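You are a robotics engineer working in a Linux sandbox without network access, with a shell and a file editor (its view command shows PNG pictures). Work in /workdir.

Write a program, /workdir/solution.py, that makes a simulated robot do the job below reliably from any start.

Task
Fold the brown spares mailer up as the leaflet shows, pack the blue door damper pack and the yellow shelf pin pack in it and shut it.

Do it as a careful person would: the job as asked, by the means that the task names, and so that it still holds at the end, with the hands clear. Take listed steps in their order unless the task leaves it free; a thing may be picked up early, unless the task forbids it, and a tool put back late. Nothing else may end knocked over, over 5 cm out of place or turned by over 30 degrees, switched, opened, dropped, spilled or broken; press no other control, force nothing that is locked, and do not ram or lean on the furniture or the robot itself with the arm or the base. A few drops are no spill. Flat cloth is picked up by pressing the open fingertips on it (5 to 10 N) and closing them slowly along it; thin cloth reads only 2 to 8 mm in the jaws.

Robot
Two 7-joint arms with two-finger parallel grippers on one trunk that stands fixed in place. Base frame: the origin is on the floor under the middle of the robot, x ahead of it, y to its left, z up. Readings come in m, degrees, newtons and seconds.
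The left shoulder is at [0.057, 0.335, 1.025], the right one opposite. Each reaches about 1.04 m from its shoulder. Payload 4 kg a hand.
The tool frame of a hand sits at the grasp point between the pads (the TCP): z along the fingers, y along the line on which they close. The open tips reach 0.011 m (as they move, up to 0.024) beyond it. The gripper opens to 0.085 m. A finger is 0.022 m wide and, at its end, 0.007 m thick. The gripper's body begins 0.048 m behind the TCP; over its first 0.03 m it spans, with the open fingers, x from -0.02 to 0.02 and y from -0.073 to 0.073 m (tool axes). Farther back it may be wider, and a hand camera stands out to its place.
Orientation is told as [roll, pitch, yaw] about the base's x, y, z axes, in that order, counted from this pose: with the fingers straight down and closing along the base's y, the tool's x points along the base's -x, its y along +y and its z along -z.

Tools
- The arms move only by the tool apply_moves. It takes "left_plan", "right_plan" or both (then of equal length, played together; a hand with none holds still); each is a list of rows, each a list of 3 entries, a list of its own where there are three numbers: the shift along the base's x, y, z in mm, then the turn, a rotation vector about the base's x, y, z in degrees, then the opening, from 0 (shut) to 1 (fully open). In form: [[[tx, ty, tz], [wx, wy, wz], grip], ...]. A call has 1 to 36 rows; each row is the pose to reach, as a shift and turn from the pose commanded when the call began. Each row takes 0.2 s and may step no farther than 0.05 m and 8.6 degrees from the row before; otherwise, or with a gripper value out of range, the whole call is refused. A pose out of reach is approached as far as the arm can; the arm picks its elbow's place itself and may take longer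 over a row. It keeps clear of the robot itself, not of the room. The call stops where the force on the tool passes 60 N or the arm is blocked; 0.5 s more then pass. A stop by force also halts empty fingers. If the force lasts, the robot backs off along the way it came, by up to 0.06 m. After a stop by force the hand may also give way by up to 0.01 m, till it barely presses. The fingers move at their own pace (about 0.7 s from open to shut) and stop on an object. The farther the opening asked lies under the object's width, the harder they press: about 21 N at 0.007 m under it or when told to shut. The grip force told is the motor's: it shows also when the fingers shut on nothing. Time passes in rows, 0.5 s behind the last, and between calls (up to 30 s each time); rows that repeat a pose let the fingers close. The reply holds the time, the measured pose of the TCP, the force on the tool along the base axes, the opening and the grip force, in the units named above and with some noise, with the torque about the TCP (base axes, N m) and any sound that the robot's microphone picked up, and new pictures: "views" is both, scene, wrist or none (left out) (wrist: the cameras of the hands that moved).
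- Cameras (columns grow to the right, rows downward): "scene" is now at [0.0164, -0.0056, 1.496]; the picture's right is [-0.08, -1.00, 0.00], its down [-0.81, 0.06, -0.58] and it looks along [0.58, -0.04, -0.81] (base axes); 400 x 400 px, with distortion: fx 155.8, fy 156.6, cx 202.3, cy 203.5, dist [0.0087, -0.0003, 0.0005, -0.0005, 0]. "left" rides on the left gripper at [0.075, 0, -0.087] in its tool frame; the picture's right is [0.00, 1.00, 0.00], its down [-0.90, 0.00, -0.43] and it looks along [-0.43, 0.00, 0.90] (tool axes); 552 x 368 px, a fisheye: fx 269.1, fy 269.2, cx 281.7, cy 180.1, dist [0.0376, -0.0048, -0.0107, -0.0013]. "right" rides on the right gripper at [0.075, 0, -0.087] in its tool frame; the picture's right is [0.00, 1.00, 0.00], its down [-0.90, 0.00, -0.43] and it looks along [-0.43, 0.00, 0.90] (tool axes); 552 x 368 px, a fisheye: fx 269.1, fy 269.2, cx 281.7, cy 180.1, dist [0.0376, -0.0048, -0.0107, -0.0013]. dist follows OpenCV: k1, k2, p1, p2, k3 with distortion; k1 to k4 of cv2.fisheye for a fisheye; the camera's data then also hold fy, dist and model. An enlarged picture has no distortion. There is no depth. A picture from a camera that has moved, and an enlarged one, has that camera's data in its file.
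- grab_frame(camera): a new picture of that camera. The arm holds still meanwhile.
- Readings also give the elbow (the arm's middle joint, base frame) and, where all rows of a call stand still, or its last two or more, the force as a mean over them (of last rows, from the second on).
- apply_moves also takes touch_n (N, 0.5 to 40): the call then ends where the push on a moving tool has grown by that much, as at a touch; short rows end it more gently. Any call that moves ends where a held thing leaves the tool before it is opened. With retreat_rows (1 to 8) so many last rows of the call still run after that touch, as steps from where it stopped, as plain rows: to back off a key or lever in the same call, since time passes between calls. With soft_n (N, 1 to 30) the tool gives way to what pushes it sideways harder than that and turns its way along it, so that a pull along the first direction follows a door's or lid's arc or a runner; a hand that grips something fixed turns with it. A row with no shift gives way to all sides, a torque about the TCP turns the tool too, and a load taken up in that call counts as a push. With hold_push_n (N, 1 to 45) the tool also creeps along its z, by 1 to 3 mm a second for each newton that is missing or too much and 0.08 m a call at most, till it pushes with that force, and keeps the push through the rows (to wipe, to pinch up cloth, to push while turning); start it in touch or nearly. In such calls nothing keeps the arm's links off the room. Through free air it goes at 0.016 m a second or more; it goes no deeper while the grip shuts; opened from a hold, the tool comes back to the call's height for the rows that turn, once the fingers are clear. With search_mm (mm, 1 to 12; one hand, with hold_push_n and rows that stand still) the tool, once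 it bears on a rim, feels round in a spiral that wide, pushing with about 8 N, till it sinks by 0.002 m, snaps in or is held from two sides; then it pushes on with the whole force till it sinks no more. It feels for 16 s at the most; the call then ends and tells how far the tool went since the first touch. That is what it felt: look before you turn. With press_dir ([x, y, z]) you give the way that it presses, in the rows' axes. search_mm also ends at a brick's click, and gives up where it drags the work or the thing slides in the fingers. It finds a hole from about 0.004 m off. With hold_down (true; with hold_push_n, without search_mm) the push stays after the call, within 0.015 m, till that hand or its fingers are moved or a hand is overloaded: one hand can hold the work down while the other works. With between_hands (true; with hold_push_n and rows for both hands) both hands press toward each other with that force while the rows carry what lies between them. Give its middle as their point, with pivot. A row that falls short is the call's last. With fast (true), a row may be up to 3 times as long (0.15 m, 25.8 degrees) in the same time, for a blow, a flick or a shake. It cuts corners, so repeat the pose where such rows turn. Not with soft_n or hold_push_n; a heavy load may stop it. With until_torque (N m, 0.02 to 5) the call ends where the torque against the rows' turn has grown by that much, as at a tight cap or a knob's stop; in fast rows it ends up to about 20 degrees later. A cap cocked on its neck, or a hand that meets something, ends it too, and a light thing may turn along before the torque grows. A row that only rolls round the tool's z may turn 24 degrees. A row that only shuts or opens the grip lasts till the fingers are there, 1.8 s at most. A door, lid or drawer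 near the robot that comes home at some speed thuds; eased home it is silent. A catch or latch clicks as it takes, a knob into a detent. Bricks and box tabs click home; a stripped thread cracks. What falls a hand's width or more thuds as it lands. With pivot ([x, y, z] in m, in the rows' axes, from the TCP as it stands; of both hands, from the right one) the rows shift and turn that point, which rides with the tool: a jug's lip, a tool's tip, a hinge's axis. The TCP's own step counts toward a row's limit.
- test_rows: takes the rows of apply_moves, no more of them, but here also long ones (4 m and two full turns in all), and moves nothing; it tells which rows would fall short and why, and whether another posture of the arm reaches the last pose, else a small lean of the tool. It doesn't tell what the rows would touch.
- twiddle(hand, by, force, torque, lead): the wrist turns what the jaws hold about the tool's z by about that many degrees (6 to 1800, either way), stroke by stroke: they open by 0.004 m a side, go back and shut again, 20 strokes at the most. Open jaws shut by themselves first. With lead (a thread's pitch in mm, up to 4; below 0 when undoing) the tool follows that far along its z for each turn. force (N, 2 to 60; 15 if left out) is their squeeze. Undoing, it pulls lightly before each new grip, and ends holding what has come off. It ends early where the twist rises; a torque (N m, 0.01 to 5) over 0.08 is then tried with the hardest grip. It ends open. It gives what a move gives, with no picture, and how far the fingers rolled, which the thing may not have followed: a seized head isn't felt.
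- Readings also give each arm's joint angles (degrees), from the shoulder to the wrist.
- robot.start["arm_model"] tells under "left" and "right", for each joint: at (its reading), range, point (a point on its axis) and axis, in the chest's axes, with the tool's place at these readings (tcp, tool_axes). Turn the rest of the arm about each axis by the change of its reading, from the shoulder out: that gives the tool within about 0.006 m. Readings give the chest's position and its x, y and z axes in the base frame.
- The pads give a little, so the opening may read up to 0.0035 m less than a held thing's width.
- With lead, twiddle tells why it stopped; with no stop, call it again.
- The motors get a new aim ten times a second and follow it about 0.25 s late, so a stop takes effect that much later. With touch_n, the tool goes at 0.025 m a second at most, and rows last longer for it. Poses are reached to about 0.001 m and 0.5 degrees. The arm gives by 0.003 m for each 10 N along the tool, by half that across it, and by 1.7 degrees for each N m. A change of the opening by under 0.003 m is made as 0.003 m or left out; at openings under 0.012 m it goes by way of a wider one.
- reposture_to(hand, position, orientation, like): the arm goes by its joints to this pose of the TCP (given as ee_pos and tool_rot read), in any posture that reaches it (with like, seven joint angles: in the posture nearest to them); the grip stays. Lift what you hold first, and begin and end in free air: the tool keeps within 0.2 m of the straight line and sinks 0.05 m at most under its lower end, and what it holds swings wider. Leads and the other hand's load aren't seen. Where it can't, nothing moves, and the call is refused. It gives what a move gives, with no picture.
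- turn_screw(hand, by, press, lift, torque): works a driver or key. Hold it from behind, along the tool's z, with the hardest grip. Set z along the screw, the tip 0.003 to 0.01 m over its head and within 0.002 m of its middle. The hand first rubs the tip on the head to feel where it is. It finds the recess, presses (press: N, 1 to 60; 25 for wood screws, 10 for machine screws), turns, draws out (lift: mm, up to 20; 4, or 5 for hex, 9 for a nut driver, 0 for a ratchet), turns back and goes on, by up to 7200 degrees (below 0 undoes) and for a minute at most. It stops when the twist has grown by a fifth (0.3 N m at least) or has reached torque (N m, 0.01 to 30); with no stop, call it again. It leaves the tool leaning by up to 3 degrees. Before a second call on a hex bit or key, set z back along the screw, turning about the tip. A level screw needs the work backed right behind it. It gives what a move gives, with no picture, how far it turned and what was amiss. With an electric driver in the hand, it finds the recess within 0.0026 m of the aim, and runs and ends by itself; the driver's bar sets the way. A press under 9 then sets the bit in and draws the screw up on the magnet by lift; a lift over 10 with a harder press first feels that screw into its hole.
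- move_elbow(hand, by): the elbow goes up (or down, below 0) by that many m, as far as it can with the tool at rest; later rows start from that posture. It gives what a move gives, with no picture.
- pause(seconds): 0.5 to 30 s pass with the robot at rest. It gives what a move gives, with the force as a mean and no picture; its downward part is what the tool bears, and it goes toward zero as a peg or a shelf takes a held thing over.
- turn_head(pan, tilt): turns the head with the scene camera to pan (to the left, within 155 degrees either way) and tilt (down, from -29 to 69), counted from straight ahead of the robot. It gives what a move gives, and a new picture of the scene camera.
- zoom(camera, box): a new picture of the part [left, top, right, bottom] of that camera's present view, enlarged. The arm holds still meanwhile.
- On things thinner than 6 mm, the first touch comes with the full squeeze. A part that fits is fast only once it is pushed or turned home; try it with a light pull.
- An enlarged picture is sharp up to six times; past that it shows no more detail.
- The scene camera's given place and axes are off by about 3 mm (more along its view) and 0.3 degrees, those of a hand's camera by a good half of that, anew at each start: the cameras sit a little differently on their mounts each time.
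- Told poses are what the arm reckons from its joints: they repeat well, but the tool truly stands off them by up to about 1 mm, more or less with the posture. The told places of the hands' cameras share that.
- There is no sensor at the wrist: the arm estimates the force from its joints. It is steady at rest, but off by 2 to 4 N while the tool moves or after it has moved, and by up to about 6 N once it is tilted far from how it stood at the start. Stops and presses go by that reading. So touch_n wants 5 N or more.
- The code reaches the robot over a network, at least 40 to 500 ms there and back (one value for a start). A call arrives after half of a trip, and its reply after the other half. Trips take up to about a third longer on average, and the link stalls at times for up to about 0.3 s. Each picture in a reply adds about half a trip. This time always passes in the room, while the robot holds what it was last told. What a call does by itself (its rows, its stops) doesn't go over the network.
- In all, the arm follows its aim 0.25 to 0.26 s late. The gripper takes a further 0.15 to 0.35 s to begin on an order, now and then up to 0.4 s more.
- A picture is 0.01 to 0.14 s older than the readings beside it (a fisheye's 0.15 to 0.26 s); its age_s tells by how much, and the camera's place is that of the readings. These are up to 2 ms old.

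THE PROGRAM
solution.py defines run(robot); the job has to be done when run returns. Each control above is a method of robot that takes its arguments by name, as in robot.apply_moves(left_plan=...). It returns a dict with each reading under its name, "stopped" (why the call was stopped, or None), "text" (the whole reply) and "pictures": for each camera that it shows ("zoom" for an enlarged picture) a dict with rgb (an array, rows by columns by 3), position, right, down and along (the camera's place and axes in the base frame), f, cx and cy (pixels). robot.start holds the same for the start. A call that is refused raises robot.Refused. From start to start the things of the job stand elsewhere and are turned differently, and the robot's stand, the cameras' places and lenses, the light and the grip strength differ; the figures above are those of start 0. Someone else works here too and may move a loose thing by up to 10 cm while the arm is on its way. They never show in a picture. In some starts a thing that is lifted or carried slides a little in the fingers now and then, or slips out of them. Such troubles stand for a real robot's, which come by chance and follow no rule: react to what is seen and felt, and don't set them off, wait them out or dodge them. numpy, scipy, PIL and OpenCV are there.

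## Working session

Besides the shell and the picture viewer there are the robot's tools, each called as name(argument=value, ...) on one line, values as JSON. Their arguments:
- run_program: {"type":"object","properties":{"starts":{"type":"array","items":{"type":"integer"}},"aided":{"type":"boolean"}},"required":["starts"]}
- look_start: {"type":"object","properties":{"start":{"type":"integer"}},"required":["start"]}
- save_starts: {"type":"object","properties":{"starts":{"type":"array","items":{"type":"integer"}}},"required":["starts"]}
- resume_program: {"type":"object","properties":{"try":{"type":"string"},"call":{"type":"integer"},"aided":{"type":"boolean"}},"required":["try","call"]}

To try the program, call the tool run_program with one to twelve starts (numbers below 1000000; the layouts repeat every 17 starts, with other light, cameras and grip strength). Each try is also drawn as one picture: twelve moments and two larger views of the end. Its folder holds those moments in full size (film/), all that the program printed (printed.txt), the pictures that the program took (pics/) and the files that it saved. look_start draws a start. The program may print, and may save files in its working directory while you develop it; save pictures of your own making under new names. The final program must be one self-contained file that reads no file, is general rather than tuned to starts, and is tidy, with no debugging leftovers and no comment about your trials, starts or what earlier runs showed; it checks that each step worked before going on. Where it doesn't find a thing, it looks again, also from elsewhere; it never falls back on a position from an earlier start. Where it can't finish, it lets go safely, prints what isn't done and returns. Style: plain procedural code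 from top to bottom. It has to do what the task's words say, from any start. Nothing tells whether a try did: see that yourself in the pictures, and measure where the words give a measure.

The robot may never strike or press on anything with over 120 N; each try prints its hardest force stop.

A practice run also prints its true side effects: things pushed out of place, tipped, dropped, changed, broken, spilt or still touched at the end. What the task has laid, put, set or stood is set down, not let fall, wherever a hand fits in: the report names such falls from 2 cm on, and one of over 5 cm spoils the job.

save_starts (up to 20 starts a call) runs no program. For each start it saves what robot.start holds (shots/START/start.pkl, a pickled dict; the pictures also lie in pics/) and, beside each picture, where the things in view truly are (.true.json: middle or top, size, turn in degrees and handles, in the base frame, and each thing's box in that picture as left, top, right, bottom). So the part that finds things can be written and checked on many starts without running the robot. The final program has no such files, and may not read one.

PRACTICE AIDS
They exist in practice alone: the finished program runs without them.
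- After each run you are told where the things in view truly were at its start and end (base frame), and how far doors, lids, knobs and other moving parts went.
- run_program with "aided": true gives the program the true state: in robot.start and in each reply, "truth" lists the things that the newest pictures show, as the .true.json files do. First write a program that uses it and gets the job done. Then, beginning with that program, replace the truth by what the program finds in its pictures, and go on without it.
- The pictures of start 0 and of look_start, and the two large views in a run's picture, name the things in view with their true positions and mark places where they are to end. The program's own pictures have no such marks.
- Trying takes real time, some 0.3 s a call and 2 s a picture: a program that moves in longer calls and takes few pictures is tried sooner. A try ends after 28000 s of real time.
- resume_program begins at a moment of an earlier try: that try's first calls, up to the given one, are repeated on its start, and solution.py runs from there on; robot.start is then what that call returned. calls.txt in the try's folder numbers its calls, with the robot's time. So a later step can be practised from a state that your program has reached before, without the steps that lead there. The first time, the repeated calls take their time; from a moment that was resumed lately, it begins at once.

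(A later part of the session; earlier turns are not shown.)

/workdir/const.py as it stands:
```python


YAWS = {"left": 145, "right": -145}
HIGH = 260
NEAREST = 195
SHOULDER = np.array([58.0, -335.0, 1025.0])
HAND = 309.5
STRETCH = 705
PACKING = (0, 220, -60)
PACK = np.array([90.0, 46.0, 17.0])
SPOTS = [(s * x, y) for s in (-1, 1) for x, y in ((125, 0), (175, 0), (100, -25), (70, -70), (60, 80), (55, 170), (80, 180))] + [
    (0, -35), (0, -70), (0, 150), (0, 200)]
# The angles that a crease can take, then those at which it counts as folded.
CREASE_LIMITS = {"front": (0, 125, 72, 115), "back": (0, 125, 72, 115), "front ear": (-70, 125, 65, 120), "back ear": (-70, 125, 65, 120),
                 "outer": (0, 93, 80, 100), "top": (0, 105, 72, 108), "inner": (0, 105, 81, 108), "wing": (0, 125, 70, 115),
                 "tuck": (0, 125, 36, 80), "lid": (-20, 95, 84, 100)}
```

```bash
cd /workdir && sed -n 421,900p main.py; cat dev2.py dev3.py mk2.sh
```

```text
        gaps.append((np.linalg.norm(np.maximum(np.abs(local) - half, 0), axis=1) - radii).min())
    return min(gaps)


def hand_room(p, colour):
    place, axes = tool_of(p)
    half = p[6] * 42.5
    balls = np.array([(0, s * (half + y), z, r) for s in (1, -1) for y, z, r in ((5, 10, 11), (12, -32, 22))]
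                     + [(0, 0, -75, 42), (0, 0, -130, 48), (0, 0, -190, 48), (72, 0, -85, 30), (-40, 0, -85, 25)])
    return room(place + balls[:, :3] @ axes.T, balls[:, 3], colour)


def rake(place, z, way):
    """The right hand as a two-pronged rake. Far out it leans toward its shoulder, which lets it turn less toward its way."""
    away = heading(place - SHOULDER[:2])
    lean = np.clip(0.36 * (np.linalg.norm(place - SHOULDER[:2]) - 675), 0, 54)
    slant = np.sin(np.radians(lean))
    limit = np.degrees(np.arcsin(0.18 / max(slant, 0.18)))
    swing = np.clip(wrapped(2 * (heading(way) - away)) / 2, -limit, limit)
    z += slant * (11 + 16 * abs(np.sin(np.radians(swing))))
    return pose([*place, S["table"] + z], away + swing - 180, 0.3, turned([-lean, 0], away))


def grasping(colour, z, gap):
    """Of the two poses that take the pack across its width, leaning along its length, the better one, and what it lacks in reach and room."""
    pack = S["packs"][colour]

    def along(way, z, gap):
        return pose([*pack[:2], S["table"] + z], YAWS["right"] + wrapped(way - 180 - YAWS["right"]), (pack[3] + gap) / 85, turned([18, 0], way))

    def lack(way):
        return max(stretch(along(way, 7, 22)) - STRETCH, 5 - min(hand_room(along(way, z, 22), colour) for z in (7, 70)))

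    way = min((pack[2], pack[2] + 180), key=lack)
    return along(way, z, gap), lack(way)


def look_for(colour):
    """Points the right hand at the place where this pack was last seen and measures it; failing that, the head looks."""
    for trial in range(4):
        way = S["packs"][colour][:2] - SHOULDER[:2]
        away, distance = heading(way), np.linalg.norm(way)
        lean = heading([HIGH, max(distance - 680, 0)])
        place = SHOULDER[:2] + turned([min(distance - 20, 640), 0], away)
        move(right=[raised(S["aim"]["right"], HIGH - 20), pose([*place, S["table"] + HIGH - 20], away - 180 + 25 * (trial == 2), 0.8, turned([-lean, 0], away))])
        view = hand_view()
        found = {name: seen_pack(view, name, S["table"]) for name in S["packs"]}
        before = S["packs"][colour]
        S["packs"].update({name: pack for name, (misfit, pack) in found.items() if misfit < 2.6})
        if found[colour][0] >= 2.6:
            clear_view()
            scan_for_packs([colour])
        elif np.linalg.norm(S["packs"][colour][:2] - before[:2]) < 90:
            return
    raise Unfinished(f"the {colour} pack is not seen clearly")


def draw_near(colour):
    """Rakes a pack that cannot be taken where it lies one straight stroke toward the free place beside the mailer."""
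    pack = S["packs"][colour]
    size = np.array([PACK[0], pack[3]])

    def stroke(direction, length):
        way = turned([1, 0], direction)
        skew = abs(wrapped(2 * (direction - rake(pack[:2], 4, way)[5])) / 2)
        depth = np.abs(turned(way, -pack[2])) @ size / 2
        behind = pack[:2] - way * (depth + 27 + 10 * np.sin(np.radians(2 * skew)) + skew / 15)
        return way, skew, np.linspace(behind, pack[:2] + way * (length - 45), 8), pack[:2] + way * length

    def cost(choice):
        way, skew, track, end = stroke(*choice)
        poses = [rake(place, 4, way) for place in track]
        middles = np.column_stack([np.linspace(pack[:2], end, 8)[2:], np.full(6, S["table"] + 8)])
        return (np.linalg.norm(end - S["box"][:2] - (180, -110)) + 20 * max(stretch(poses[0]) - 726, 0)
                + 10 * max(8 - min(hand_room(p, colour) for p in poses), 0) + 4 * max(-room(middles, 55, colour), 0)
                + 10 * max(S["edge"] + 70 - end[1], end[1] - S["edge"] - 420, 0) + max(skew - 15, 0) * choice[1] / 40)

    way, _, track, end = stroke(*min(product(range(0, 360, 10), (50, 90, 130, 170, 210, 250, 290, 340)), key=cost))
    over = PACK[1] + PACK[2] - pack[3] + 11
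    move(right=[rake(pack[:2], 90, way), rake(pack[:2], over, way), rake(track[0], over, way)], step=30)
    if move(right=[rake(track[0], 4, way)], step=5, careful=True, touch_n=10):
        move(right=[rake(place, 4, way) for place in track[1:]], step=20)
        S["packs"][colour] = np.array([*end, *pack[2:]])
    move(right=[shifted("right", (*(-8 * way), 60))])


def put_in(colour, x):
    """Takes the pack and sets it down in the mailer; the first one is pushed on toward the near end."""
    at = frame()
    across = S["packs"][colour][3]

    def inside(x, z, gap=-5):
        return at("right", [x, 4 - 0.15 * (z - 10), z], -90, (across + gap) / 85, (0, -18))

    def holding():
        return abs(width("right") - across + 1) < 4

    move(right=[grasping(colour, z, 22)[0] for z in (HIGH - 20, 70, 30)], step=35)
    if not move(right=[grasping(colour, 6, 22)[0]], step=5, careful=True, touch_n=10):
        raise Trouble("a finger came down on something")
    move(right=[grasping(colour, 6, -5)[0]], rest=4)
    way = [grasping(colour, 35, -5)[0]] + [at("right", p, -90, (across - 5) / 85, (0, -18)) for p in ((165, -90, 35), (165, -90, 82), (60, -35, 82))]
    if holding() and move(right=way + [inside(x, 82)], step=30, turn=7, careful=True):
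        move(right=[inside(x, 8.5)], step=5, careful=True, touch_n=9)
    if not holding():
        raise Trouble(f"the {colour} pack is not in the fingers")
    if S["aim"]["right"][2] > S["table"] + 32:
        move(right=[raised(S["aim"]["right"], 82)] + way[::-1], step=30, turn=7, careful=True)
        move(right=[grasping(colour, 6, -5)[0]], step=5, careful=True, touch_n=9)
        raise Trouble(f"the {colour} pack met the mailer's rim and is put back")
    move(right=[shifted("right", grip=(across + 8) / 85)], rest=3)
    move(right=[inside(x, 52, 8)], step=15)
    if x < 0:
        move(right=[inside(0, 52, -across), inside(28, 52, -across)], rest=1)
        move(right=[inside(28, 10, -across), inside(-17, 10, -across), inside(-5, 12, -across)], step=10, careful=True)
    move(right=[inside(0, 70, 0), at("right", [0, -50, 110], -90, 0.55, (0, -18)), at("right", [0, -60, HIGH], -90, 0.55)])


def is_packed(colour):
    """Whether the last look shows this pack lying within the mailer's walls."""
    misfit, pack = min((seen_pack(S["view"], colour, S["table"] + z) for z in (3, 3 + PACK[2])), key=lambda found: found[0])
    if misfit < 4:
        S["packs"][colour] = pack
    return misfit < 4 and np.all(np.abs(turned(pack[:2] - S["box"][:2], -S["box"][2])) < [75, 35])


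def shut_lid():
    """With the jaws astride its crease, steers the tuck flap in behind the front wall, then presses the lid home."""
    at = frame()

    def astride(lid, tuck, lean, radius=30):
        a, t = np.radians(lid), np.radians(lid + tuck)
        reach = (109.5 * np.array([-np.sin(a), np.cos(a)]) + radius * np.array([-np.sin(t), np.cos(t)])
                 + 1.5 * np.array([np.cos(t), np.sin(t)]))
        outward, across = np.array([np.cos(a), np.sin(a)]), turned([1, 0], lean)
        gap = (1.5 - reach @ outward) / (across @ outward)
        return at("right", [10, *([56.4, 60.6] + reach + across * gap / 2)], 0, gap / 85, (0, -lean))

    def on_lid(y, z, gap=85, lean=10):
        return at("right", [10, *([y, z] - turned([gap / 2, 0], lean))], 0, gap / 85, (0, -lean))

    stages = [k for k in ((0, 90, 0, 36), (10, 100, 0, 36), (20, 100, 0, 36), (30, 100, 3, 34), (40, 100, 6, 32), (50, 106, 10, 30), (56, 113, 12, 30))
              if k[0] > min(S["bends"]["lid"], 55) - 6]
    lid, tuck, lean, radius = stages[0]
    squeeze = [astride(lid, t, lean, radius) for t in np.linspace(S["bends"]["tuck"] - 5, tuck, 4)]
    steady(at("right", [70, 0, HIGH], 0, 0.5))
    move(right=[raised(squeeze[0], 235), squeeze[0]], step=20)
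    move(right=squeeze[1:] + [astride(*k) for k in stages[1:]], step=6, rest=2)
    move(right=[astride(62, 113, 15), astride(68, 113, 15), astride(73, 109, 15)], step=4, rest=1)
    move(right=[on_lid(0, 76, 60, 15), on_lid(-3, 72, 80), on_lid(-15, 70), on_lid(-30, 68), on_lid(-35, 62), on_lid(-35, 51)], step=4, rest=5)
    move(right=[on_lid(-35, 70), on_lid(-35, 150)], step=20)
    unsteady()
    S["bends"].update(lid=90, tuck=90)


def back_off():
    """Opens both hands a little, draws them back along their fingers and lifts them."""
    S["aim"] = {hand: measured(hand) for hand in HANDS}
    move(**{hand: [shifted(hand, grip=min(width(hand) / 85 + 0.15, 1))] for hand in HANDS}, rest=3, careful=True)
    move(**{hand: [shifted(hand, -70 * tool_of(S["aim"][hand])[1][:, 2])] for hand in HANDS}, step=20, careful=True)
    move(**{hand: [raised(S["aim"][hand], HIGH)] for hand in HANDS}, step=30, careful=True)


def attempt(motion, *arguments):
    try:
        motion(*arguments)
    except (Trouble, S["robot"].Refused) as trouble:
        print("Backing off:", trouble)
        back_off()


def bring(yaw, margin, ahead=0):
    """Moves the mailer until it stands turned by yaw with its middle so far inside the bench's right edge."""
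    goal = np.array([S["ahead"] + ahead, S["edge"] + margin, yaw])
    for _ in range(14):
        if np.all(np.abs([*(S["box"] - goal)[:2], wrapped(S["box"][2] - yaw)]) < [22, 12, 6]):
            return
        attempt(carry if is_folded("front") else slide, goal)
        look()
    raise Unfinished("the mailer does not follow the hands")


def fold(station, motion, arguments, creases):
    """Brings the mailer to its station and works on these creases until a look shows them folded."""
    for _ in range(3):
        bring(*station)
        attempt(motion, *arguments)
        look(creases)
        if all(is_folded(crease) for group in creases for crease in group):
            return
    raise Unfinished("the card does not stay folded")


def pack_up(colour, x):
    for _ in range(9):
        bring(*PACKING)
        look_for(colour)
        if grasping(colour, 6, 22)[1] > 0:
            attempt(draw_near, colour)
        else:
            attempt(put_in, colour, x)
        look()
        if is_packed(colour):
            return
    raise Unfinished(f"the {colour} pack does not get into the mailer")


def steps():
    """The job in the leaflet's order."""
    ends = {-1: "left", 1: "right"}
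    yield "finding the things", survey, ()
    yield "the front wall", fold, ((0, 64, -10), raise_wall, ["front"], [["front"]])
    yield "the back wall", fold, ((180, 80), raise_wall, ["back"], [["back"]])
    for s in (-1, 1):
        yield f"the {ends[s]} ears", fold, ((-90 * s, 150), fold_ears, [s], [[("front ear", s)], [("back ear", s)]])
    for s in (1, -1):
        yield f"the {ends[s]} side wall", fold, ((-90 * s, 150), roll_side, [s], [[("outer", s), ("top", s), ("inner", s)], [("inner", s)]])
    for s in (-1, 1):
        yield f"the {ends[s]} lid wing", fold, ((-90 * s, 150, -20 - 20 * s), fold_wing, [s], [[("wing", s)]])
    yield "the tuck flap", fold, (PACKING, fold_tuck, [], [["tuck"]])
    yield "packing the blue pack", pack_up, ("blue", -18)
    yield "packing the yellow pack", pack_up, ("yellow", 19)
    yield "shutting the lid", fold, (PACKING, shut_lid, [], [["lid"]])


def run(robot):
    begin(robot)
    todo = list(steps())
    try:
        while todo:
            _, step, arguments = todo[0]
            step(*arguments)
            todo.pop(0)
        print("The mailer is folded, packed and shut.")
    except (Unfinished, Trouble, robot.Refused) as reason:
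        if "table" in S:
            back_off()
        print(f"Stopped: {reason}. Not done:", ", ".join(name for name, _, _ in todo))


# ---- development helpers
import time, pickle, inspect
np.set_printoptions(precision=1, suppress=True, linewidth=200)
T = {}
def absorb(r):
    for t in r.get('truth', []) or []:
        T[t['name'].replace('brown spares mailer ', '')] = t
def short(n): return ''.join(w[0] for w in n.split()).upper() if n != 'lid' else 'lid'
def angles(r):
    seen = {t['name'].replace('brown spares mailer ', ''): t for t in r.get('truth', []) or []}
    m = seen.get('brown spares mailer')
    out = {short(n): round(t['now']) for n, t in sorted(seen.items()) if 'now' in t}
    if m: out['M'] = ([round(1000 * c) for c in m['centre']], round(m['yaw']), m['tilt'])
    for n, t in seen.items():
        if n.endswith('pack'): out[n[0]] = ([round(1000 * c) for c in t['centre']], round(t['yaw']), t['tilt'])
    old = S.setdefault('old', {}); new = {k: v for k, v in out.items() if old.get(k, 0) != v}; old.update(out)
    return ' '.join(f'{k}={v}'.replace(' ', '') for k, v in new.items())
def where():
    return '/'.join(f.function for f in inspect.stack(0)[2:9][::-1] if f.function not in ('move', 'call', 'run', 'work', '<module>', '_run_code', 'run_path', '_run_module_code', 'attempt', 'fold', 'as_view', 'fitted', 'seen_pack', 'sighted'))
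def call(name, **arguments):
    r = getattr(S["robot"], name)(**arguments)
    if 'clock' in r: S["reply"] = r
    absorb(r); S['n'] = S.get('n', 0) + 1
    with open('log.txt', 'a') as f:
        if 'left_elbow' in r:
            hs = [h for h in HANDS if h + '_plan' in arguments] or HANDS
            loc = lambda v: turned(v, -S['box'][2]) if 'box' in S else v
            org = np.array([*S['box'][:2], S['table']]) if 'box' in S else 0
            extra = ' '.join(l for l in r['text'].split('\n') if not l.startswith(('left_', 'right_', 'chest', 'head', 'clock', 'left joint', 'right joint'))).strip()
            print(S['n'], f"{r['clock']:.0f}", where(), *[f"{h[0]}{np.round(loc(measured(h)[:3] - org)).astype(int)} F{np.round(loc(force(h))).astype(int)} w{width(h):.0f}".replace('[ ', '[').replace('  ', ' ').replace('  ', ' ') for h in hs], angles(r), ('STOP ' if r['stopped'] else '') + extra[:260], file=f)
        else: print(S['n'], name, where(), angles(r), file=f)
    if 'left_elbow' in r:
        with open('joints.txt', 'a') as f:
            print(S['n'], *[f"{h[0]} {np.round(measured(h)[:6]).astype(int)} el {np.round(np.array(r[h + '_elbow']) * 1000).astype(int)} j {np.round(r[h + '_joint angles']).astype(int)}" for h in HANDS], file=f)
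    return r
def keep(tag, pics):
    S['k'] = S.get('k', 0) + 1
    pickle.dump(dict(tag=tag, n=S['n'], pics=pics, truth=dict(T), reply={k: v for k, v in S['reply'].items() if k not in ('pictures', 'truth')},
        state={k: S[k] for k in ('box', 'bends', 'edge', 'table', 'ahead', 'packs', 'aim') if k in S}), open(f'look{S["k"]:02d}.pkl', 'wb'))


NAMES={'front wall':'front','back wall':'back','lid':'lid','tuck flap':'tuck'}
for w_,s_ in (('left',-1),('right',1)):
    NAMES.update({f'{w_} front ear':('front ear',s_),f'{w_} back ear':('back ear',s_),f'{w_} outer wall':('outer',s_),f'{w_} wall top':('top',s_),f'{w_} inner wall':('inner',s_),f'{w_} lid wing':('wing',s_)})
def note(*a):
    with open('looks.txt','a') as f: print(S.get('n'),f"{S['reply']['clock']:.0f}s",*a,file=f)
def nm(k): return k if isinstance(k,str) else ''.join(w[0] for w in k[0].split())+'%+d'%k[1]
def keep(tag, pics, **more):
    S['k'] = S.get('k', 0) + 1
    pickle.dump(dict(tag=tag, n=S['n'], pics=pics, truth=dict(T), reply={k: v for k, v in S['reply'].items() if k not in ('pictures', 'truth')},
        state={k: S[k] for k in ('box', 'bends', 'edge', 'table', 'ahead', 'packs', 'aim', 'offset') if k in S}, **more), open(f'look{S["k"]:02d}.pkl', 'wb'))
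_as_view, _fitted, _seen_pack, _run, _survey = as_view, fitted, seen_pack, run, survey
def as_view(shot, *a):
    if shot['f'] > 230: keep(where(), dict(zoom=shot) if a else dict(scene=shot))
    return _as_view(shot, *a)
def fitted(view, spot, bends, doubtful, rising):
    score, new, b = r = _fitted(view, spot, bends, doubtful, rising)
    m = T.get('brown spares mailer'); true = {NAMES[n]: t['now'] for n, t in T.items() if n in NAMES}
    err = '' if not m else np.array([*turned(new[:2] - np.array(m['centre'][:2]) * 1000, -new[3]), new[2] - 730, wrapped(new[3] - m['yaw'])])
    note(f"#{S['k']}", where()[:34], 'q%.2f' % quality(view, *r), np.round(new).astype(int), 'err', err, ' '.join(f"{nm(k)}={b[k]:.0f}" + (f"/{true[k]:.0f}" if k in true else '') for k in b if any(k in g for g in doubtful) or abs(b[k] - true.get(k, b[k])) > 7))
    return r
def seen_pack(view, colour, base):
    m, p = r = _seen_pack(view, colour, base); t = [x for n, x in T.items() if n.startswith(colour)]
    if m < 7: note(f"#{S['k']}", where()[:34], colour, 'm%.1f' % m, np.round(p).astype(int), *([np.array([*(p[:2] - np.array(t[0]['centre'][:2]) * 1000), wrapped(2 * (p[2] - t[0]['yaw'])) / 2])] if t else []))
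    return r
def survey():
    _survey(); note('table %.1f edge %.0f ahead %.0f offset' % (S['table'], S['edge'], S['ahead']), S['offset'], 'true edge', round(T['mailer leaflet']['centre'][1] * 1000 - 530) if T else '')
def run(robot):
    absorb(robot.start); t0 = time.time(); _run(robot); note('real', round(time.time() - t0))
#!/bin/bash
cd /workdir; cat lib.py const.py model.py vision.py main.py "$@" > solution.py; python3 -m py_compile solution.py && echo built
```

```bash
cd /workdir && ./mk2.sh dev2.py dev3.py; ls runs | tail -20
```

```text
built
027_start16
028_start16
029_start16
030_start16
031_start17
031_start22
031_start23
031_start24
032_start0
032_start1
032_start10
032_start11
032_start12
032_start2
032_start3
032_start4
032_start6
032_start7
032_start8
032_start9
```

run_program(starts=[18,19,20,41], aided=true)

```text
start 18: the program ran to its end; ended at 531 s after 222 calls; force stops 0; side effects: none; picture: runs/033_start18/film.png
truly, at the start (base frame, m): brown spares mailer middle [0.53, 0.034, 0.731], turned -71.0 degrees; blue door damper pack middle [0.833, -0.117, 0.738], turned 18.0 degrees; brown spares mailer inside top [0.534, 0.035, 0.733], turned -71.0 degrees; yellow shelf pin pack middle [0.846, 0.063, 0.738], turned 117.0 degrees; mailer leaflet middle [0.55, 0.334, 0.987], turned 0.0 degrees; brown spares mailer left inner wall middle [0.469, 0.211, 0.731], turned to 0.0 degrees (shut 90.0, open 0.0); brown spares mailer left wall top middle [0.479, 0.181, 0.731], turned to 0.0 degrees (shut 90.0, open 0.0); brown spares mailer left outer wall middle [0.49, 0.15, 0.731], turned to -0.0 degrees (shut 90.0, open 0.0); brown spares mailer right front ear middle [0.488, -0.103, 0.731], turned to -0.0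 degrees (shut 90.0, open 0.0); brown spares mailer right inner wall middle [0.592, -0.144, 0.731], turned to 0.0 degrees (shut 90.0, open 0.0); brown spares mailer right wall top middle [0.582, -0.114, 0.731], turned to 0.0 degrees (shut 90.0, open 0.0); brown spares mailer left back ear middle [0.573, 0.17, 0.731], turned to 0.0 degrees (shut 90.0, open 0.0); brown spares mailer right outer wall middle [0.571, -0.083, 0.731], turned to -0.0 degrees (shut 90.0, open 0.0); brown spares mailer left front ear middle [0.413, 0.114, 0.731], turned to -0.0 degrees (shut 90.0, open 0.0); brown spares mailer left lid wing middle [0.658, 0.188, 0.731], turned to 0.0 degrees (shut 90.0, open 0.0); brown spares mailer right back ear middle [0.648, -0.047, 0.731], turned to 0.0 degrees (shut 90.0, open 0.0)
truly, at the end (base frame, m): brown spares mailer middle [0.546, -0.042, 0.731], turned 90.0 degrees; blue door damper pack middle [0.833, -0.117, 0.738], turned 18.0 degrees; brown spares mailer inside top [0.542, -0.042, 0.733], turned 90.0 degrees; yellow shelf pin pack middle [0.846, 0.063, 0.738], turned 117.0 degrees; brown spares mailer tuck flap middle [0.486, -0.042, 0.926], turned to 1.1 degrees (shut 90.0, open 0.0); mailer leaflet middle [0.55, 0.334, 0.987], turned 0.0 degrees; brown spares mailer right lid wing middle [0.488, 0.062, 0.846], turned to 1.4 degrees (shut 90.0, open 0.0); brown spares mailer lid middle [0.488, -0.042, 0.845], turned to -0.9 degrees (shut 90.0, open 0.0); brown spares mailer left lid wing middle [0.488, -0.146, 0.846], turned to -0.0 degrees (shut 90.0, open 0.0); brown spares mailer right wall top middle [0.546, 0.048, 0.791], turned to 89.7 degrees (shut 90.0, open 0.0); brown spares mailer right back ear middle [0.514, 0.048, 0.76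], turned to 89.5 degrees (shut 90.0, open 0.0); brown spares mailer right outer wall middle [0.546, 0.052, 0.761], turned to 89.5 degrees (shut 90.0, open 0.0); brown spares mailer left wall top middle [0.546, -0.132, 0.791], turned to 85.7 degrees (shut 90.0, open 0.0); brown spares mailer right inner wall middle [0.546, 0.044, 0.762], turned to 89.6 degrees (shut 90.0, open 0.0); brown spares mailer right front ear middle [0.577, 0.048, 0.76], turned to 89.5 degrees (shut 90.0, open 0.0); brown spares mailer front wall middle [0.603, -0.042, 0.761], turned to 90.1 degrees (shut 90.0, open 0.0)
truly, parts that move: brown spares mailer left inner wall turns from 90 (shut) to 0 (open) degrees: 0 at the start, 0 to 108.6 on the way, 93.6 at the end; brown spares mailer left wall top turns from 90 (shut) to 0 (open) degrees: 0 at the start, -0.4 to 98.7 on the way, 85.7 at the end; brown spares mailer left outer wall turns from 90 (shut) to 0 (open) degrees: -0 at the start, -0 to 90.4 on the way, 89.5 at the end; brown spares mailer right front ear turns from 90 (shut) to 0 (open) degrees: -0 at the start, -78.8 to 169 on the way, 89.5 at the end; brown spares mailer right inner wall turns from 90 (shut) to 0 (open) degrees: 0 at the start, -0.2 to 109 on the way, 89.6 at the end; brown spares mailer right wall top turns from 90 (shut) to 0 (open) degrees: 0 at the start, -0.4 to 98.5 on the way, 89.7 at the end; brown spares mailer left back ear turns from 90 (shut) to 0 (open) degrees: 0 at the start, -76.7 to 167.7 on the way, 89.5 at the end; brown spares mailer right outer wall turns from 90 (shut) to 0 (open) degrees: -0 at the start, -0 to 90.4 on the way, 89.5 at the end
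Stopped: the card does not stay folded. Not done: the left side wall, the left lid wing, the right lid wing, the tuck flap, packing the blue pack, packing the yellow pack, shutting the lid

start 19: the program ran to its end; ended at 578 s after 247 calls; force stops 0; side effects: none; picture: runs/033_start19/film.png
truly, at the start (base frame, m): brown spares mailer middle [0.623, 0.029, 0.731], turned 96.0 degrees; blue door damper pack middle [0.779, -0.162, 0.738], turned 175.0 degrees; brown spares mailer inside top [0.619, 0.028, 0.733], turned 96.0 degrees; yellow shelf pin pack middle [0.853, 0.042, 0.738], turned -100.0 degrees; mailer leaflet middle [0.611, 0.286, 0.987], turned -1.0 degrees; brown spares mailer left lid wing middle [0.463, -0.092, 0.731], turned to 0.0 degrees (shut 90.0, open 0.0); brown spares mailer left back ear middle [0.55, -0.094, 0.731], turned to 0.0 degrees (shut 90.0, open 0.0); brown spares mailer left inner wall middle [0.642, -0.158, 0.731], turned to 0.0 degrees (shut 90.0, open 0.0); brown spares mailer left wall top middle [0.638, -0.126, 0.731], turned to 0.0 degrees (shut 90.0, open 0.0); brown spares mailer left outer wall middle [0.635, -0.093, 0.731], turned to -0.0 degrees (shut 90.0, open 0.0); brown spares mailer right lid wing middle [0.442, 0.115, 0.731], turned to 0.0 degrees (shut 90.0, open 0.0); brown spares mailer right back ear middle [0.527, 0.135, 0.731], turned to 0.0 degrees (shut 90.0, open 0.0); brown spares mailer lid middle [0.453, 0.012, 0.731], turned to -0.0 degrees (shut 90.0, open 0.0); brown spares mailer back wall middle [0.537, 0.02, 0.731], turned to -0.0 degrees (shut 90.0, open 0.0); brown spares mailer right inner wall middle [0.604, 0.216, 0.731], turned to 0.0 degrees (shut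 90.0, open 0.0); brown spares mailer right wall top middle [0.607, 0.184, 0.731], turned to 0.0 degrees (shut 90.0, open 0.0)
truly, at the end (base frame, m): brown spares mailer middle [0.496, -0.103, 0.731], turned 90.0 degrees; blue door damper pack middle [0.782, -0.174, 0.738], turned -171.0 degrees; brown spares mailer inside top [0.492, -0.104, 0.733], turned 90.0 degrees; yellow shelf pin pack middle [0.853, 0.042, 0.738], turned -100.0 degrees; brown spares mailer tuck flap middle [0.438, -0.104, 0.926], turned to 1.1 degrees (shut 90.0, open 0.0); brown spares mailer right lid wing middle [0.438, 0.0, 0.846], turned to 1.3 degrees (shut 90.0, open 0.0); brown spares mailer lid middle [0.439, -0.104, 0.845], turned to -1.1 degrees (shut 90.0, open 0.0); brown spares mailer left lid wing middle [0.439, -0.208, 0.846], turned to 0.0 degrees (shut 90.0, open 0.0); brown spares mailer right wall top middle [0.495, -0.013, 0.791], turned to 89.7 degrees (shut 90.0, open 0.0); mailer leaflet middle [0.611, 0.286, 0.987], turned -1.0 degrees; brown spares mailer right back ear middle [0.464, -0.014, 0.76], turned to 89.5 degrees (shut 90.0, open 0.0); brown spares mailer right outer wall middle [0.495, -0.01, 0.761], turned to 89.5 degrees (shut 90.0, open 0.0); brown spares mailer left wall top middle [0.496, -0.194, 0.791], turned to 90.5 degrees (shut 90.0, open 0.0); brown spares mailer right inner wall middle [0.495, -0.017, 0.762], turned to 89.6 degrees (shut 90.0, open 0.0); brown spares mailer right front ear middle [0.526, -0.013, 0.76], turned to 89.5 degrees (shut 90.0, open 0.0); brown spares mailer front wall middle [0.552, -0.103, 0.761], turned to 90.2 degrees (shut 90.0, open 0.0)
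truly, parts that move: brown spares mailer left lid wing turns from 90 (shut) to 0 (open) degrees: 0 at the start, 0 to 0.1 on the way, 0 at the end; brown spares mailer left back ear turns from 90 (shut) to 0 (open) degrees: 0 at the start, -76.8 to 168 on the way, 89.5 at the end; brown spares mailer left inner wall turns from 90 (shut) to 0 (open) degrees: 0 at the start, 0 to 109.5 on the way, 88.8 at the end; brown spares mailer left wall top turns from 90 (shut) to 0 (open) degrees: 0 at the start, -0.3 to 99.3 on the way, 90.5 at the end; brown spares mailer left outer wall turns from 90 (shut) to 0 (open) degrees: -0 at the start, -0 to 90.4 on the way, 89.5 at the end; brown spares mailer right lid wing turns from 90 (shut) to 0 (open) degrees: 0 at the start, 0 to 5.2 on the way, 1.3 at the end; brown spares mailer right back ear turns from 90 (shut) to 0 (open) degrees: 0 at the start, -76.8 to 159.9 on the way, 89.5 at the end; brown spares mailer lid turns from 90 (shut) to 0 (open) degrees: -0 at the start, -15.3 to 1.8 on the way, -1.1 at the end
Stopped: the card does not stay folded. Not done: the left side wall, the left lid wing, the right lid wing, the tuck flap, packing the blue pack, packing the yellow pack, shutting the lid

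start 20: the program ran to its end; ended at 575 s after 232 calls; force stops 0; side effects: none; picture: runs/033_start20/film.png
truly, at the start (base frame, m): brown spares mailer middle [0.582, -0.048, 0.731], turned -16.0 degrees; blue door damper pack middle [0.83, 0.078, 0.738], turned -4.0 degrees; brown spares mailer inside top [0.583, -0.044, 0.733], turned -16.0 degrees; yellow shelf pin pack middle [0.82, -0.178, 0.738], turned 151.0 degrees; mailer leaflet middle [0.55, 0.233, 0.987], turned 0.0 degrees; brown spares mailer left lid wing middle [0.528, 0.145, 0.731], turned to 0.0 degrees (shut 90.0, open 0.0); brown spares mailer left back ear middle [0.494, 0.064, 0.731], turned to 0.0 degrees (shut 90.0, open 0.0); brown spares mailer front wall middle [0.559, -0.131, 0.731], turned to 0.0 degrees (shut 90.0, open 0.0); brown spares mailer left inner wall middle [0.401, 0.003, 0.731], turned to 0.0 degrees (shut 90.0, open 0.0); brown spares mailer left wall top middle [0.432, -0.006, 0.731], turned to 0.0 degrees (shut 90.0, open 0.0); brown spares mailer left front ear middle [0.449, -0.099, 0.731], turned to -0.0 degrees (shut 90.0, open 0.0); brown spares mailer left outer wall middle [0.464, -0.015, 0.731], turned to -0.0 degrees (shut 90.0, open 0.0); brown spares mailer lid middle [0.628, 0.116, 0.731], turned to -0.0 degrees (shut 90.0, open 0.0); brown spares mailer back wall middle [0.605, 0.035, 0.731], turned to -0.0 degrees (shut 90.0, open 0.0); brown spares mailer right front ear middle [0.67, -0.16, 0.731], turned to -0.0 degrees (shut 90.0, open 0.0); brown spares mailer tuck flap middle [0.65, 0.194, 0.731], turned to -0.0 degrees (shut 90.0, open 0.0)
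truly, at the end (base frame, m): brown spares mailer middle [0.534, -0.147, 0.731], turned -91.0 degrees; blue door damper pack middle [0.83, 0.078, 0.738], turned -4.0 degrees; brown spares mailer inside top [0.538, -0.147, 0.733], turned -91.0 degrees; yellow shelf pin pack middle [0.823, -0.181, 0.738], turned 155.0 degrees; brown spares mailer tuck flap middle [0.594, -0.148, 0.926], turned to 1.1 degrees (shut 90.0, open 0.0); brown spares mailer lid middle [0.592, -0.148, 0.845], turned to -3.3 degrees (shut 90.0, open 0.0); brown spares mailer left lid wing middle [0.593, -0.044, 0.846], turned to 0.0 degrees (shut 90.0, open 0.0); brown spares mailer right lid wing middle [0.59, -0.252, 0.846], turned to 1.3 degrees (shut 90.0, open 0.0); mailer leaflet middle [0.639, 0.22, 0.987], turned -1.0 degrees; brown spares mailer left front ear middle [0.504, -0.055, 0.76], turned to 84.6 degrees (shut 90.0, open 0.0); brown spares mailer right inner wall middle [0.533, -0.25, 0.794], turned to 64.3 degrees (shut 90.0, open 0.0); brown spares mailer left inner wall middle [0.537, 0.041, 0.732], turned to 0.2 degrees (shut 90.0, open 0.0); brown spares mailer left wall top middle [0.536, 0.009, 0.732], turned to -0.3 degrees (shut 90.0, open 0.0); brown spares mailer left back ear middle [0.566, -0.059, 0.759], turned to 92.0 degrees (shut 90.0, open 0.0); brown spares mailer left outer wall middle [0.536, -0.024, 0.732], turned to 0.2 degrees (shut 90.0, open 0.0); brown spares mailer front wall middle [0.478, -0.147, 0.761], turned to 90.2 degrees (shut 90.0, open 0.0)
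truly, parts that move: brown spares mailer left lid wing turns from 90 (shut) to 0 (open) degrees: 0 at the start, 0 to 0.1 on the way, 0 at the end; brown spares mailer left back ear turns from 90 (shut) to 0 (open) degrees: 0 at the start, -78.8 to 171.4 on the way, 92 at the end; brown spares mailer front wall turns from 90 (shut) to 0 (open) degrees: 0 at the start, 0 to 163.2 on the way, 90.2 at the end; brown spares mailer left inner wall turns from 90 (shut) to 0 (open) degrees: 0 at the start, 0 to 0.4 on the way, 0.2 at the end; brown spares mailer left wall top turns from 90 (shut) to 0 (open) degrees: 0 at the start, -0.4 to 0 on the way, -0.3 at the end; brown spares mailer left front ear turns from 90 (shut) to 0 (open) degrees: -0 at the start, -78.8 to 162.9 on the way, 84.6 at the end; brown spares mailer left outer wall turns from 90 (shut) to 0 (open) degrees: -0 at the start, -0 to 0.6 on the way, 0.2 at the end; brown spares mailer lid turns from 90 (shut) to 0 (open) degrees: -0 at the start, -19.1 to 2.7 on the way, -3.3 at the end
Backing off: stopped in row 12 (left hand): the arm was blocked (upper arm on something outside); the commanded pose is now the measured one
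Backing off: stopped in row 13 (left hand): the arm was blocked (upper arm on something outside); the commanded pose is now the measured one
Stopped: the card does not stay folded. Not done: the right side wall, the left side wall, the left lid wing, the right lid wing, the tuck flap, packing the blue pack, packing the yellow pack, shutting the lid

start 41: the program ran to its end; ended at 550 s after 228 calls; force stops 0; side effects: none; picture: runs/033_start41/film.png
truly, at the start (base frame, m): brown spares mailer middle [0.524, 0.092, 0.731], turned 55.0 degrees; blue door damper pack middle [0.856, 0.126, 0.738], turned -97.0 degrees; brown spares mailer inside top [0.521, 0.094, 0.733], turned 55.0 degrees; yellow shelf pin pack middle [0.768, -0.015, 0.738], turned 146.0 degrees; mailer leaflet middle [0.55, 0.434, 0.987], turned 0.0 degrees; brown spares mailer right back ear middle [0.52, 0.235, 0.731], turned to 0.0 degrees (shut 90.0, open 0.0); brown spares mailer right lid wing middle [0.443, 0.275, 0.731], turned to 0.0 degrees (shut 90.0, open 0.0); brown spares mailer back wall middle [0.453, 0.141, 0.731], turned to -0.0 degrees (shut 90.0, open 0.0); brown spares mailer right outer wall middle [0.595, 0.193, 0.731], turned to -0.0 degrees (shut 90.0, open 0.0); brown spares mailer lid middle [0.384, 0.19, 0.731], turned to -0.0 degrees (shut 90.0, open 0.0); brown spares mailer right wall top middle [0.613, 0.22, 0.731], turned to 0.0 degrees (shut 90.0, open 0.0); brown spares mailer right inner wall middle [0.632, 0.246, 0.731], turned to 0.0 degrees (shut 90.0, open 0.0); brown spares mailer tuck flap middle [0.318, 0.236, 0.731], turned to -0.0 degrees (shut 90.0, open 0.0); brown spares mailer right front ear middle [0.659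, 0.138, 0.731], turned to -0.0 degrees (shut 90.0, open 0.0); brown spares mailer left lid wing middle [0.324, 0.105, 0.731], turned to 0.0 degrees (shut 90.0, open 0.0); brown spares mailer left back ear middle [0.389, 0.046, 0.731], turned to 0.0 degrees (shut 90.0, open 0.0)
truly, at the end (base frame, m): brown spares mailer middle [0.477, 0.05, 0.731], turned 91.0 degrees; blue door damper pack middle [0.856, 0.126, 0.738], turned -97.0 degrees; brown spares mailer inside top [0.473, 0.05, 0.733], turned 91.0 degrees; yellow shelf pin pack middle [0.772, -0.022, 0.738], turned 152.0 degrees; brown spares mailer tuck flap middle [0.416, 0.05, 0.926], turned to 1.1 degrees (shut 90.0, open 0.0); brown spares mailer right lid wing middle [0.417, 0.153, 0.846], turned to 1.3 degrees (shut 90.0, open 0.0); brown spares mailer lid middle [0.418, 0.05, 0.845], turned to -1.5 degrees (shut 90.0, open 0.0); mailer leaflet middle [0.55, 0.434, 0.987], turned 0.0 degrees; brown spares mailer left lid wing middle [0.42, -0.054, 0.846], turned to 0.0 degrees (shut 90.0, open 0.0); brown spares mailer right wall top middle [0.476, 0.141, 0.791], turned to 86.0 degrees (shut 90.0, open 0.0); brown spares mailer right back ear middle [0.444, 0.14, 0.76], turned to 89.5 degrees (shut 90.0, open 0.0); brown spares mailer left wall top middle [0.478, -0.04, 0.791], turned to 87.7 degrees (shut 90.0, open 0.0); brown spares mailer right outer wall middle [0.476, 0.144, 0.761], turned to 89.5 degrees (shut 90.0, open 0.0); brown spares mailer right inner wall middle [0.476, 0.137, 0.762], turned to 93.3 degrees (shut 90.0, open 0.0); brown spares mailer right front ear middle [0.508, 0.141, 0.76], turned to 89.5 degrees (shut 90.0, open 0.0); brown spares mailer front wall middle [0.534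, 0.051, 0.761], turned to 90.2 degrees (shut 90.0, open 0.0)
truly, parts that move: brown spares mailer right back ear turns from 90 (shut) to 0 (open) degrees: 0 at the start, -77.1 to 156.4 on the way, 89.5 at the end; brown spares mailer right lid wing turns from 90 (shut) to 0 (open) degrees: 0 at the start, 0 to 5 on the way, 1.3 at the end; brown spares mailer back wall turns from 90 (shut) to 0 (open) degrees: -0 at the start, -0 to 162 on the way, 89.5 at the end; brown spares mailer right outer wall turns from 90 (shut) to 0 (open) degrees: -0 at the start, -0 to 90.4 on the way, 89.5 at the end; brown spares mailer lid turns from 90 (shut) to 0 (open) degrees: -0 at the start, -15.4 to 1.6 on the way, -1.5 at the end; brown spares mailer right wall top turns from 90 (shut) to 0 (open) degrees: 0 at the start, -0.5 to 98.4 on the way, 86 at the end; brown spares mailer right inner wall turns from 90 (shut) to 0 (open) degrees: 0 at the start, 0 to 108.8 on the way, 93.3 at the end; brown spares mailer tuck flap turns from 90 (shut) to 0 (open) degrees: -0 at the start, -0 to 1.1 on the way, 1.1 at the end
Stopped: the card does not stay folded. Not done: the left side wall, the left lid wing, the right lid wing, the tuck flap, packing the blue pack, packing the yellow pack, shutting the lid
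```

```bash
cd /workdir && ls runs/033_start18 | head -50; cat runs/033_start18/looks.txt; cat runs/033_start20/looks.txt
```

```text
calls.txt
film
film.png
joints.txt
log.txt
look01.pkl
look02.pkl
look03.pkl
look04.pkl
look05.pkl
look06.pkl
look07.pkl
look08.pkl
look09.pkl
look10.pkl
look11.pkl
look12.pkl
look13.pkl
look14.pkl
look15.pkl
look16.pkl
look17.pkl
look18.pkl
look19.pkl
looks.txt
pics
printed.txt
solution.py
5 20s #2 survey/survey/scan_for_packs blue m2.2 [ 839 -110   16   46] [ 5.9  6.7 -1.6]
5 20s #2 survey/survey/scan_for_packs yellow m2.2 [852  71 119  46] [6.2 7.6 1.8]
8 29s #3 survey/survey/calibrate q1.40 [531  33 732 289] err [1.5 1.  2.  0.2] 
11 38s #4 survey/survey/calibrate q1.37 [529  34 732 289] err [-0.3 -1.3  2.   0.2] 
15 48s #5 survey/survey/look q1.37 [530  33 730 289] err [ 0.4 -0.7  0.1  0.2] 
15 48s table 730.1 edge -191 ahead 545 offset [ 0.5 -2.   1.1] true edge -196
22 67s #6 bring/look q1.18 [514 -38 730 325] err [-0.5 -0.3  0.1 -0.2] 
28 80s #7 bring/look q1.18 [ 528 -123  730  355] err [-0.3 -0.6  0.1  0.1] 
45 124s #8 look q1.24 [ 528 -122  730  355] err [-0.3 -0.9  0.1 -0.6] front=98/98
52 142s #9 bring/look q0.95 [ 545 -112  730 -180] err [ 0.4  0.   0.1 -0.1] 
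64 183s #10 look q0.96 [ 545 -111  730 -180] err [-0.   0.7  0.1  0.3] back=98/96
70 201s #11 bring/look q1.07 [545 -42 730  90] err [ 0.4  0.7  0.1 -0. ] 
85 245s #12 look q1.03 [545 -42 730  90] err [-0.   0.2  0.1 -0. ] fe-1=85/85 be-1=90/90
93 273s #13 bring/look q1.03 [544 -38 730 -90] err [-0.1 -1.3  0.1  0. ] 
107 313s #14 look q1.01 [543 -39 730 -90] err [ 1.1 -0.2  0.1 -0.3] fe+1=92/91 be+1=84/83
137 368s #15 look q0.93 [543 -40 730 -90] err [-0.  -1.1  0.1 -0. ] o+1=90/90 t+1=90/90 i+1=88/90
144 389s #16 bring/look q0.95 [545 -42 730  90] err [-0.   0.5  0.1 -0.2] 
169 430s #17 look q0.94 [545 -42 730  90] err [ 0.4 -0.1  0.1 -0. ] fe-1=82/90 o-1=89/90 t-1=87/84 i-1=68/95
194 476s #18 look q0.93 [545 -42 730  90] err [-0.2 -0.4  0.1 -0. ] o-1=89/90 t-1=87/86 i-1=68/94
219 522s #19 look q0.93 [546 -42 730  90] err [ 0.1 -0.2  0.1 -0. ] o-1=89/90 t-1=87/86 i-1=68/94
222 531s real 1723
5 18s #2 survey/survey/scan_for_packs blue m2.1 [833  71  -4  46] [ 3.  -6.6  0.1]
5 18s #2 survey/survey/scan_for_packs yellow m2.0 [ 820 -184  151   46] [-0.4 -6.1 -0.3]
8 26s #3 survey/survey/calibrate q1.17 [583 -47 731 344] err [0.3 1.4 1.2 0.4] 
11 36s #4 survey/survey/calibrate q1.17 [582 -49 731 344] err [ 0.2 -0.5  0.5  0.4] 
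15 45s #5 survey/survey/look q1.17 [582 -48 730 344] err [ 0.1  0.3 -0.1  0.4] 
15 45s table 729.9 edge -303 ahead 534 offset [-0.9 -0.7  0.7] true edge -297
22 63s #6 bring/look q1.16 [ 559 -118  730  350] err [-1.2  0.6 -0.1 -0.3] 
28 77s #7 bring/look q1.17 [ 560 -118  730  350] err [-0.3  0.8 -0.1 -0.3] 
34 91s #8 bring/look q1.19 [ 560 -119  730  350] err [-0.2  0.3 -0.1 -0.3] 
40 106s #9 bring/look q1.18 [ 531 -205  730  356] err [ 0.7 -0.1 -0.1  0.2] 
46 118s #10 bring/look q1.18 [ 521 -239  730  359] err [-0.7  0.5 -0.1  0.3] 
60 161s #11 look q1.20 [ 523 -238  730  360] err [ 0.7  0.4 -0.1 -0.2] front=95/96
67 179s #12 bring/look q0.92 [ 535 -223  730 -180] err [-0.5  0.5 -0.1  0.2] 
79 223s #13 look q0.81 [ 535 -221  730 -179] err [ 0.5  0.3 -0.1 -0.2] back=56/96 be-1=-54/-40
94 266s #14 look q1.17 [ 535 -221  730 -179] err [ 0.  -0.  -0.1 -0.2] back=99/100
100 284s #15 bring/look q1.18 [ 535 -153  730   90] err [-0.  -0.5 -0.1  0. ] 
115 329s #16 look q1.09 [ 534 -152  730   91] err [ 1.9 -0.4 -0.1 -0.4] fe-1=84/85 be-1=93/92
122 351s #17 bring/look q1.04 [ 533 -151  730  -90] err [ 0.3 -0.8 -0.1 -0. ] 
136 394s #18 look q1.02 [ 533 -150  730  -90] err [-0.7 -0.1 -0.1 -0.2] fe+1=90/89 be+1=86/86
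166 450s #19 look q1.04 [ 534 -151  730  -91] err [-0.2  0.7 -0.1 -0.6] be+1=78/87 o+1=50/50 t+1=50/42 i+1=50/59
197 506s #20 look q1.03 [ 534 -151  730  -91] err [ 0.8 -0.3 -0.1 -0.7] o+1=52/51 t+1=52/43 i+1=54/63
229 564s #21 look q1.03 [ 535 -148  730  -91] err [ 0.6  0.7 -0.1  0. ] o+1=52/51 t+1=50/44 i+1=58/64
232 575s real 1841
```

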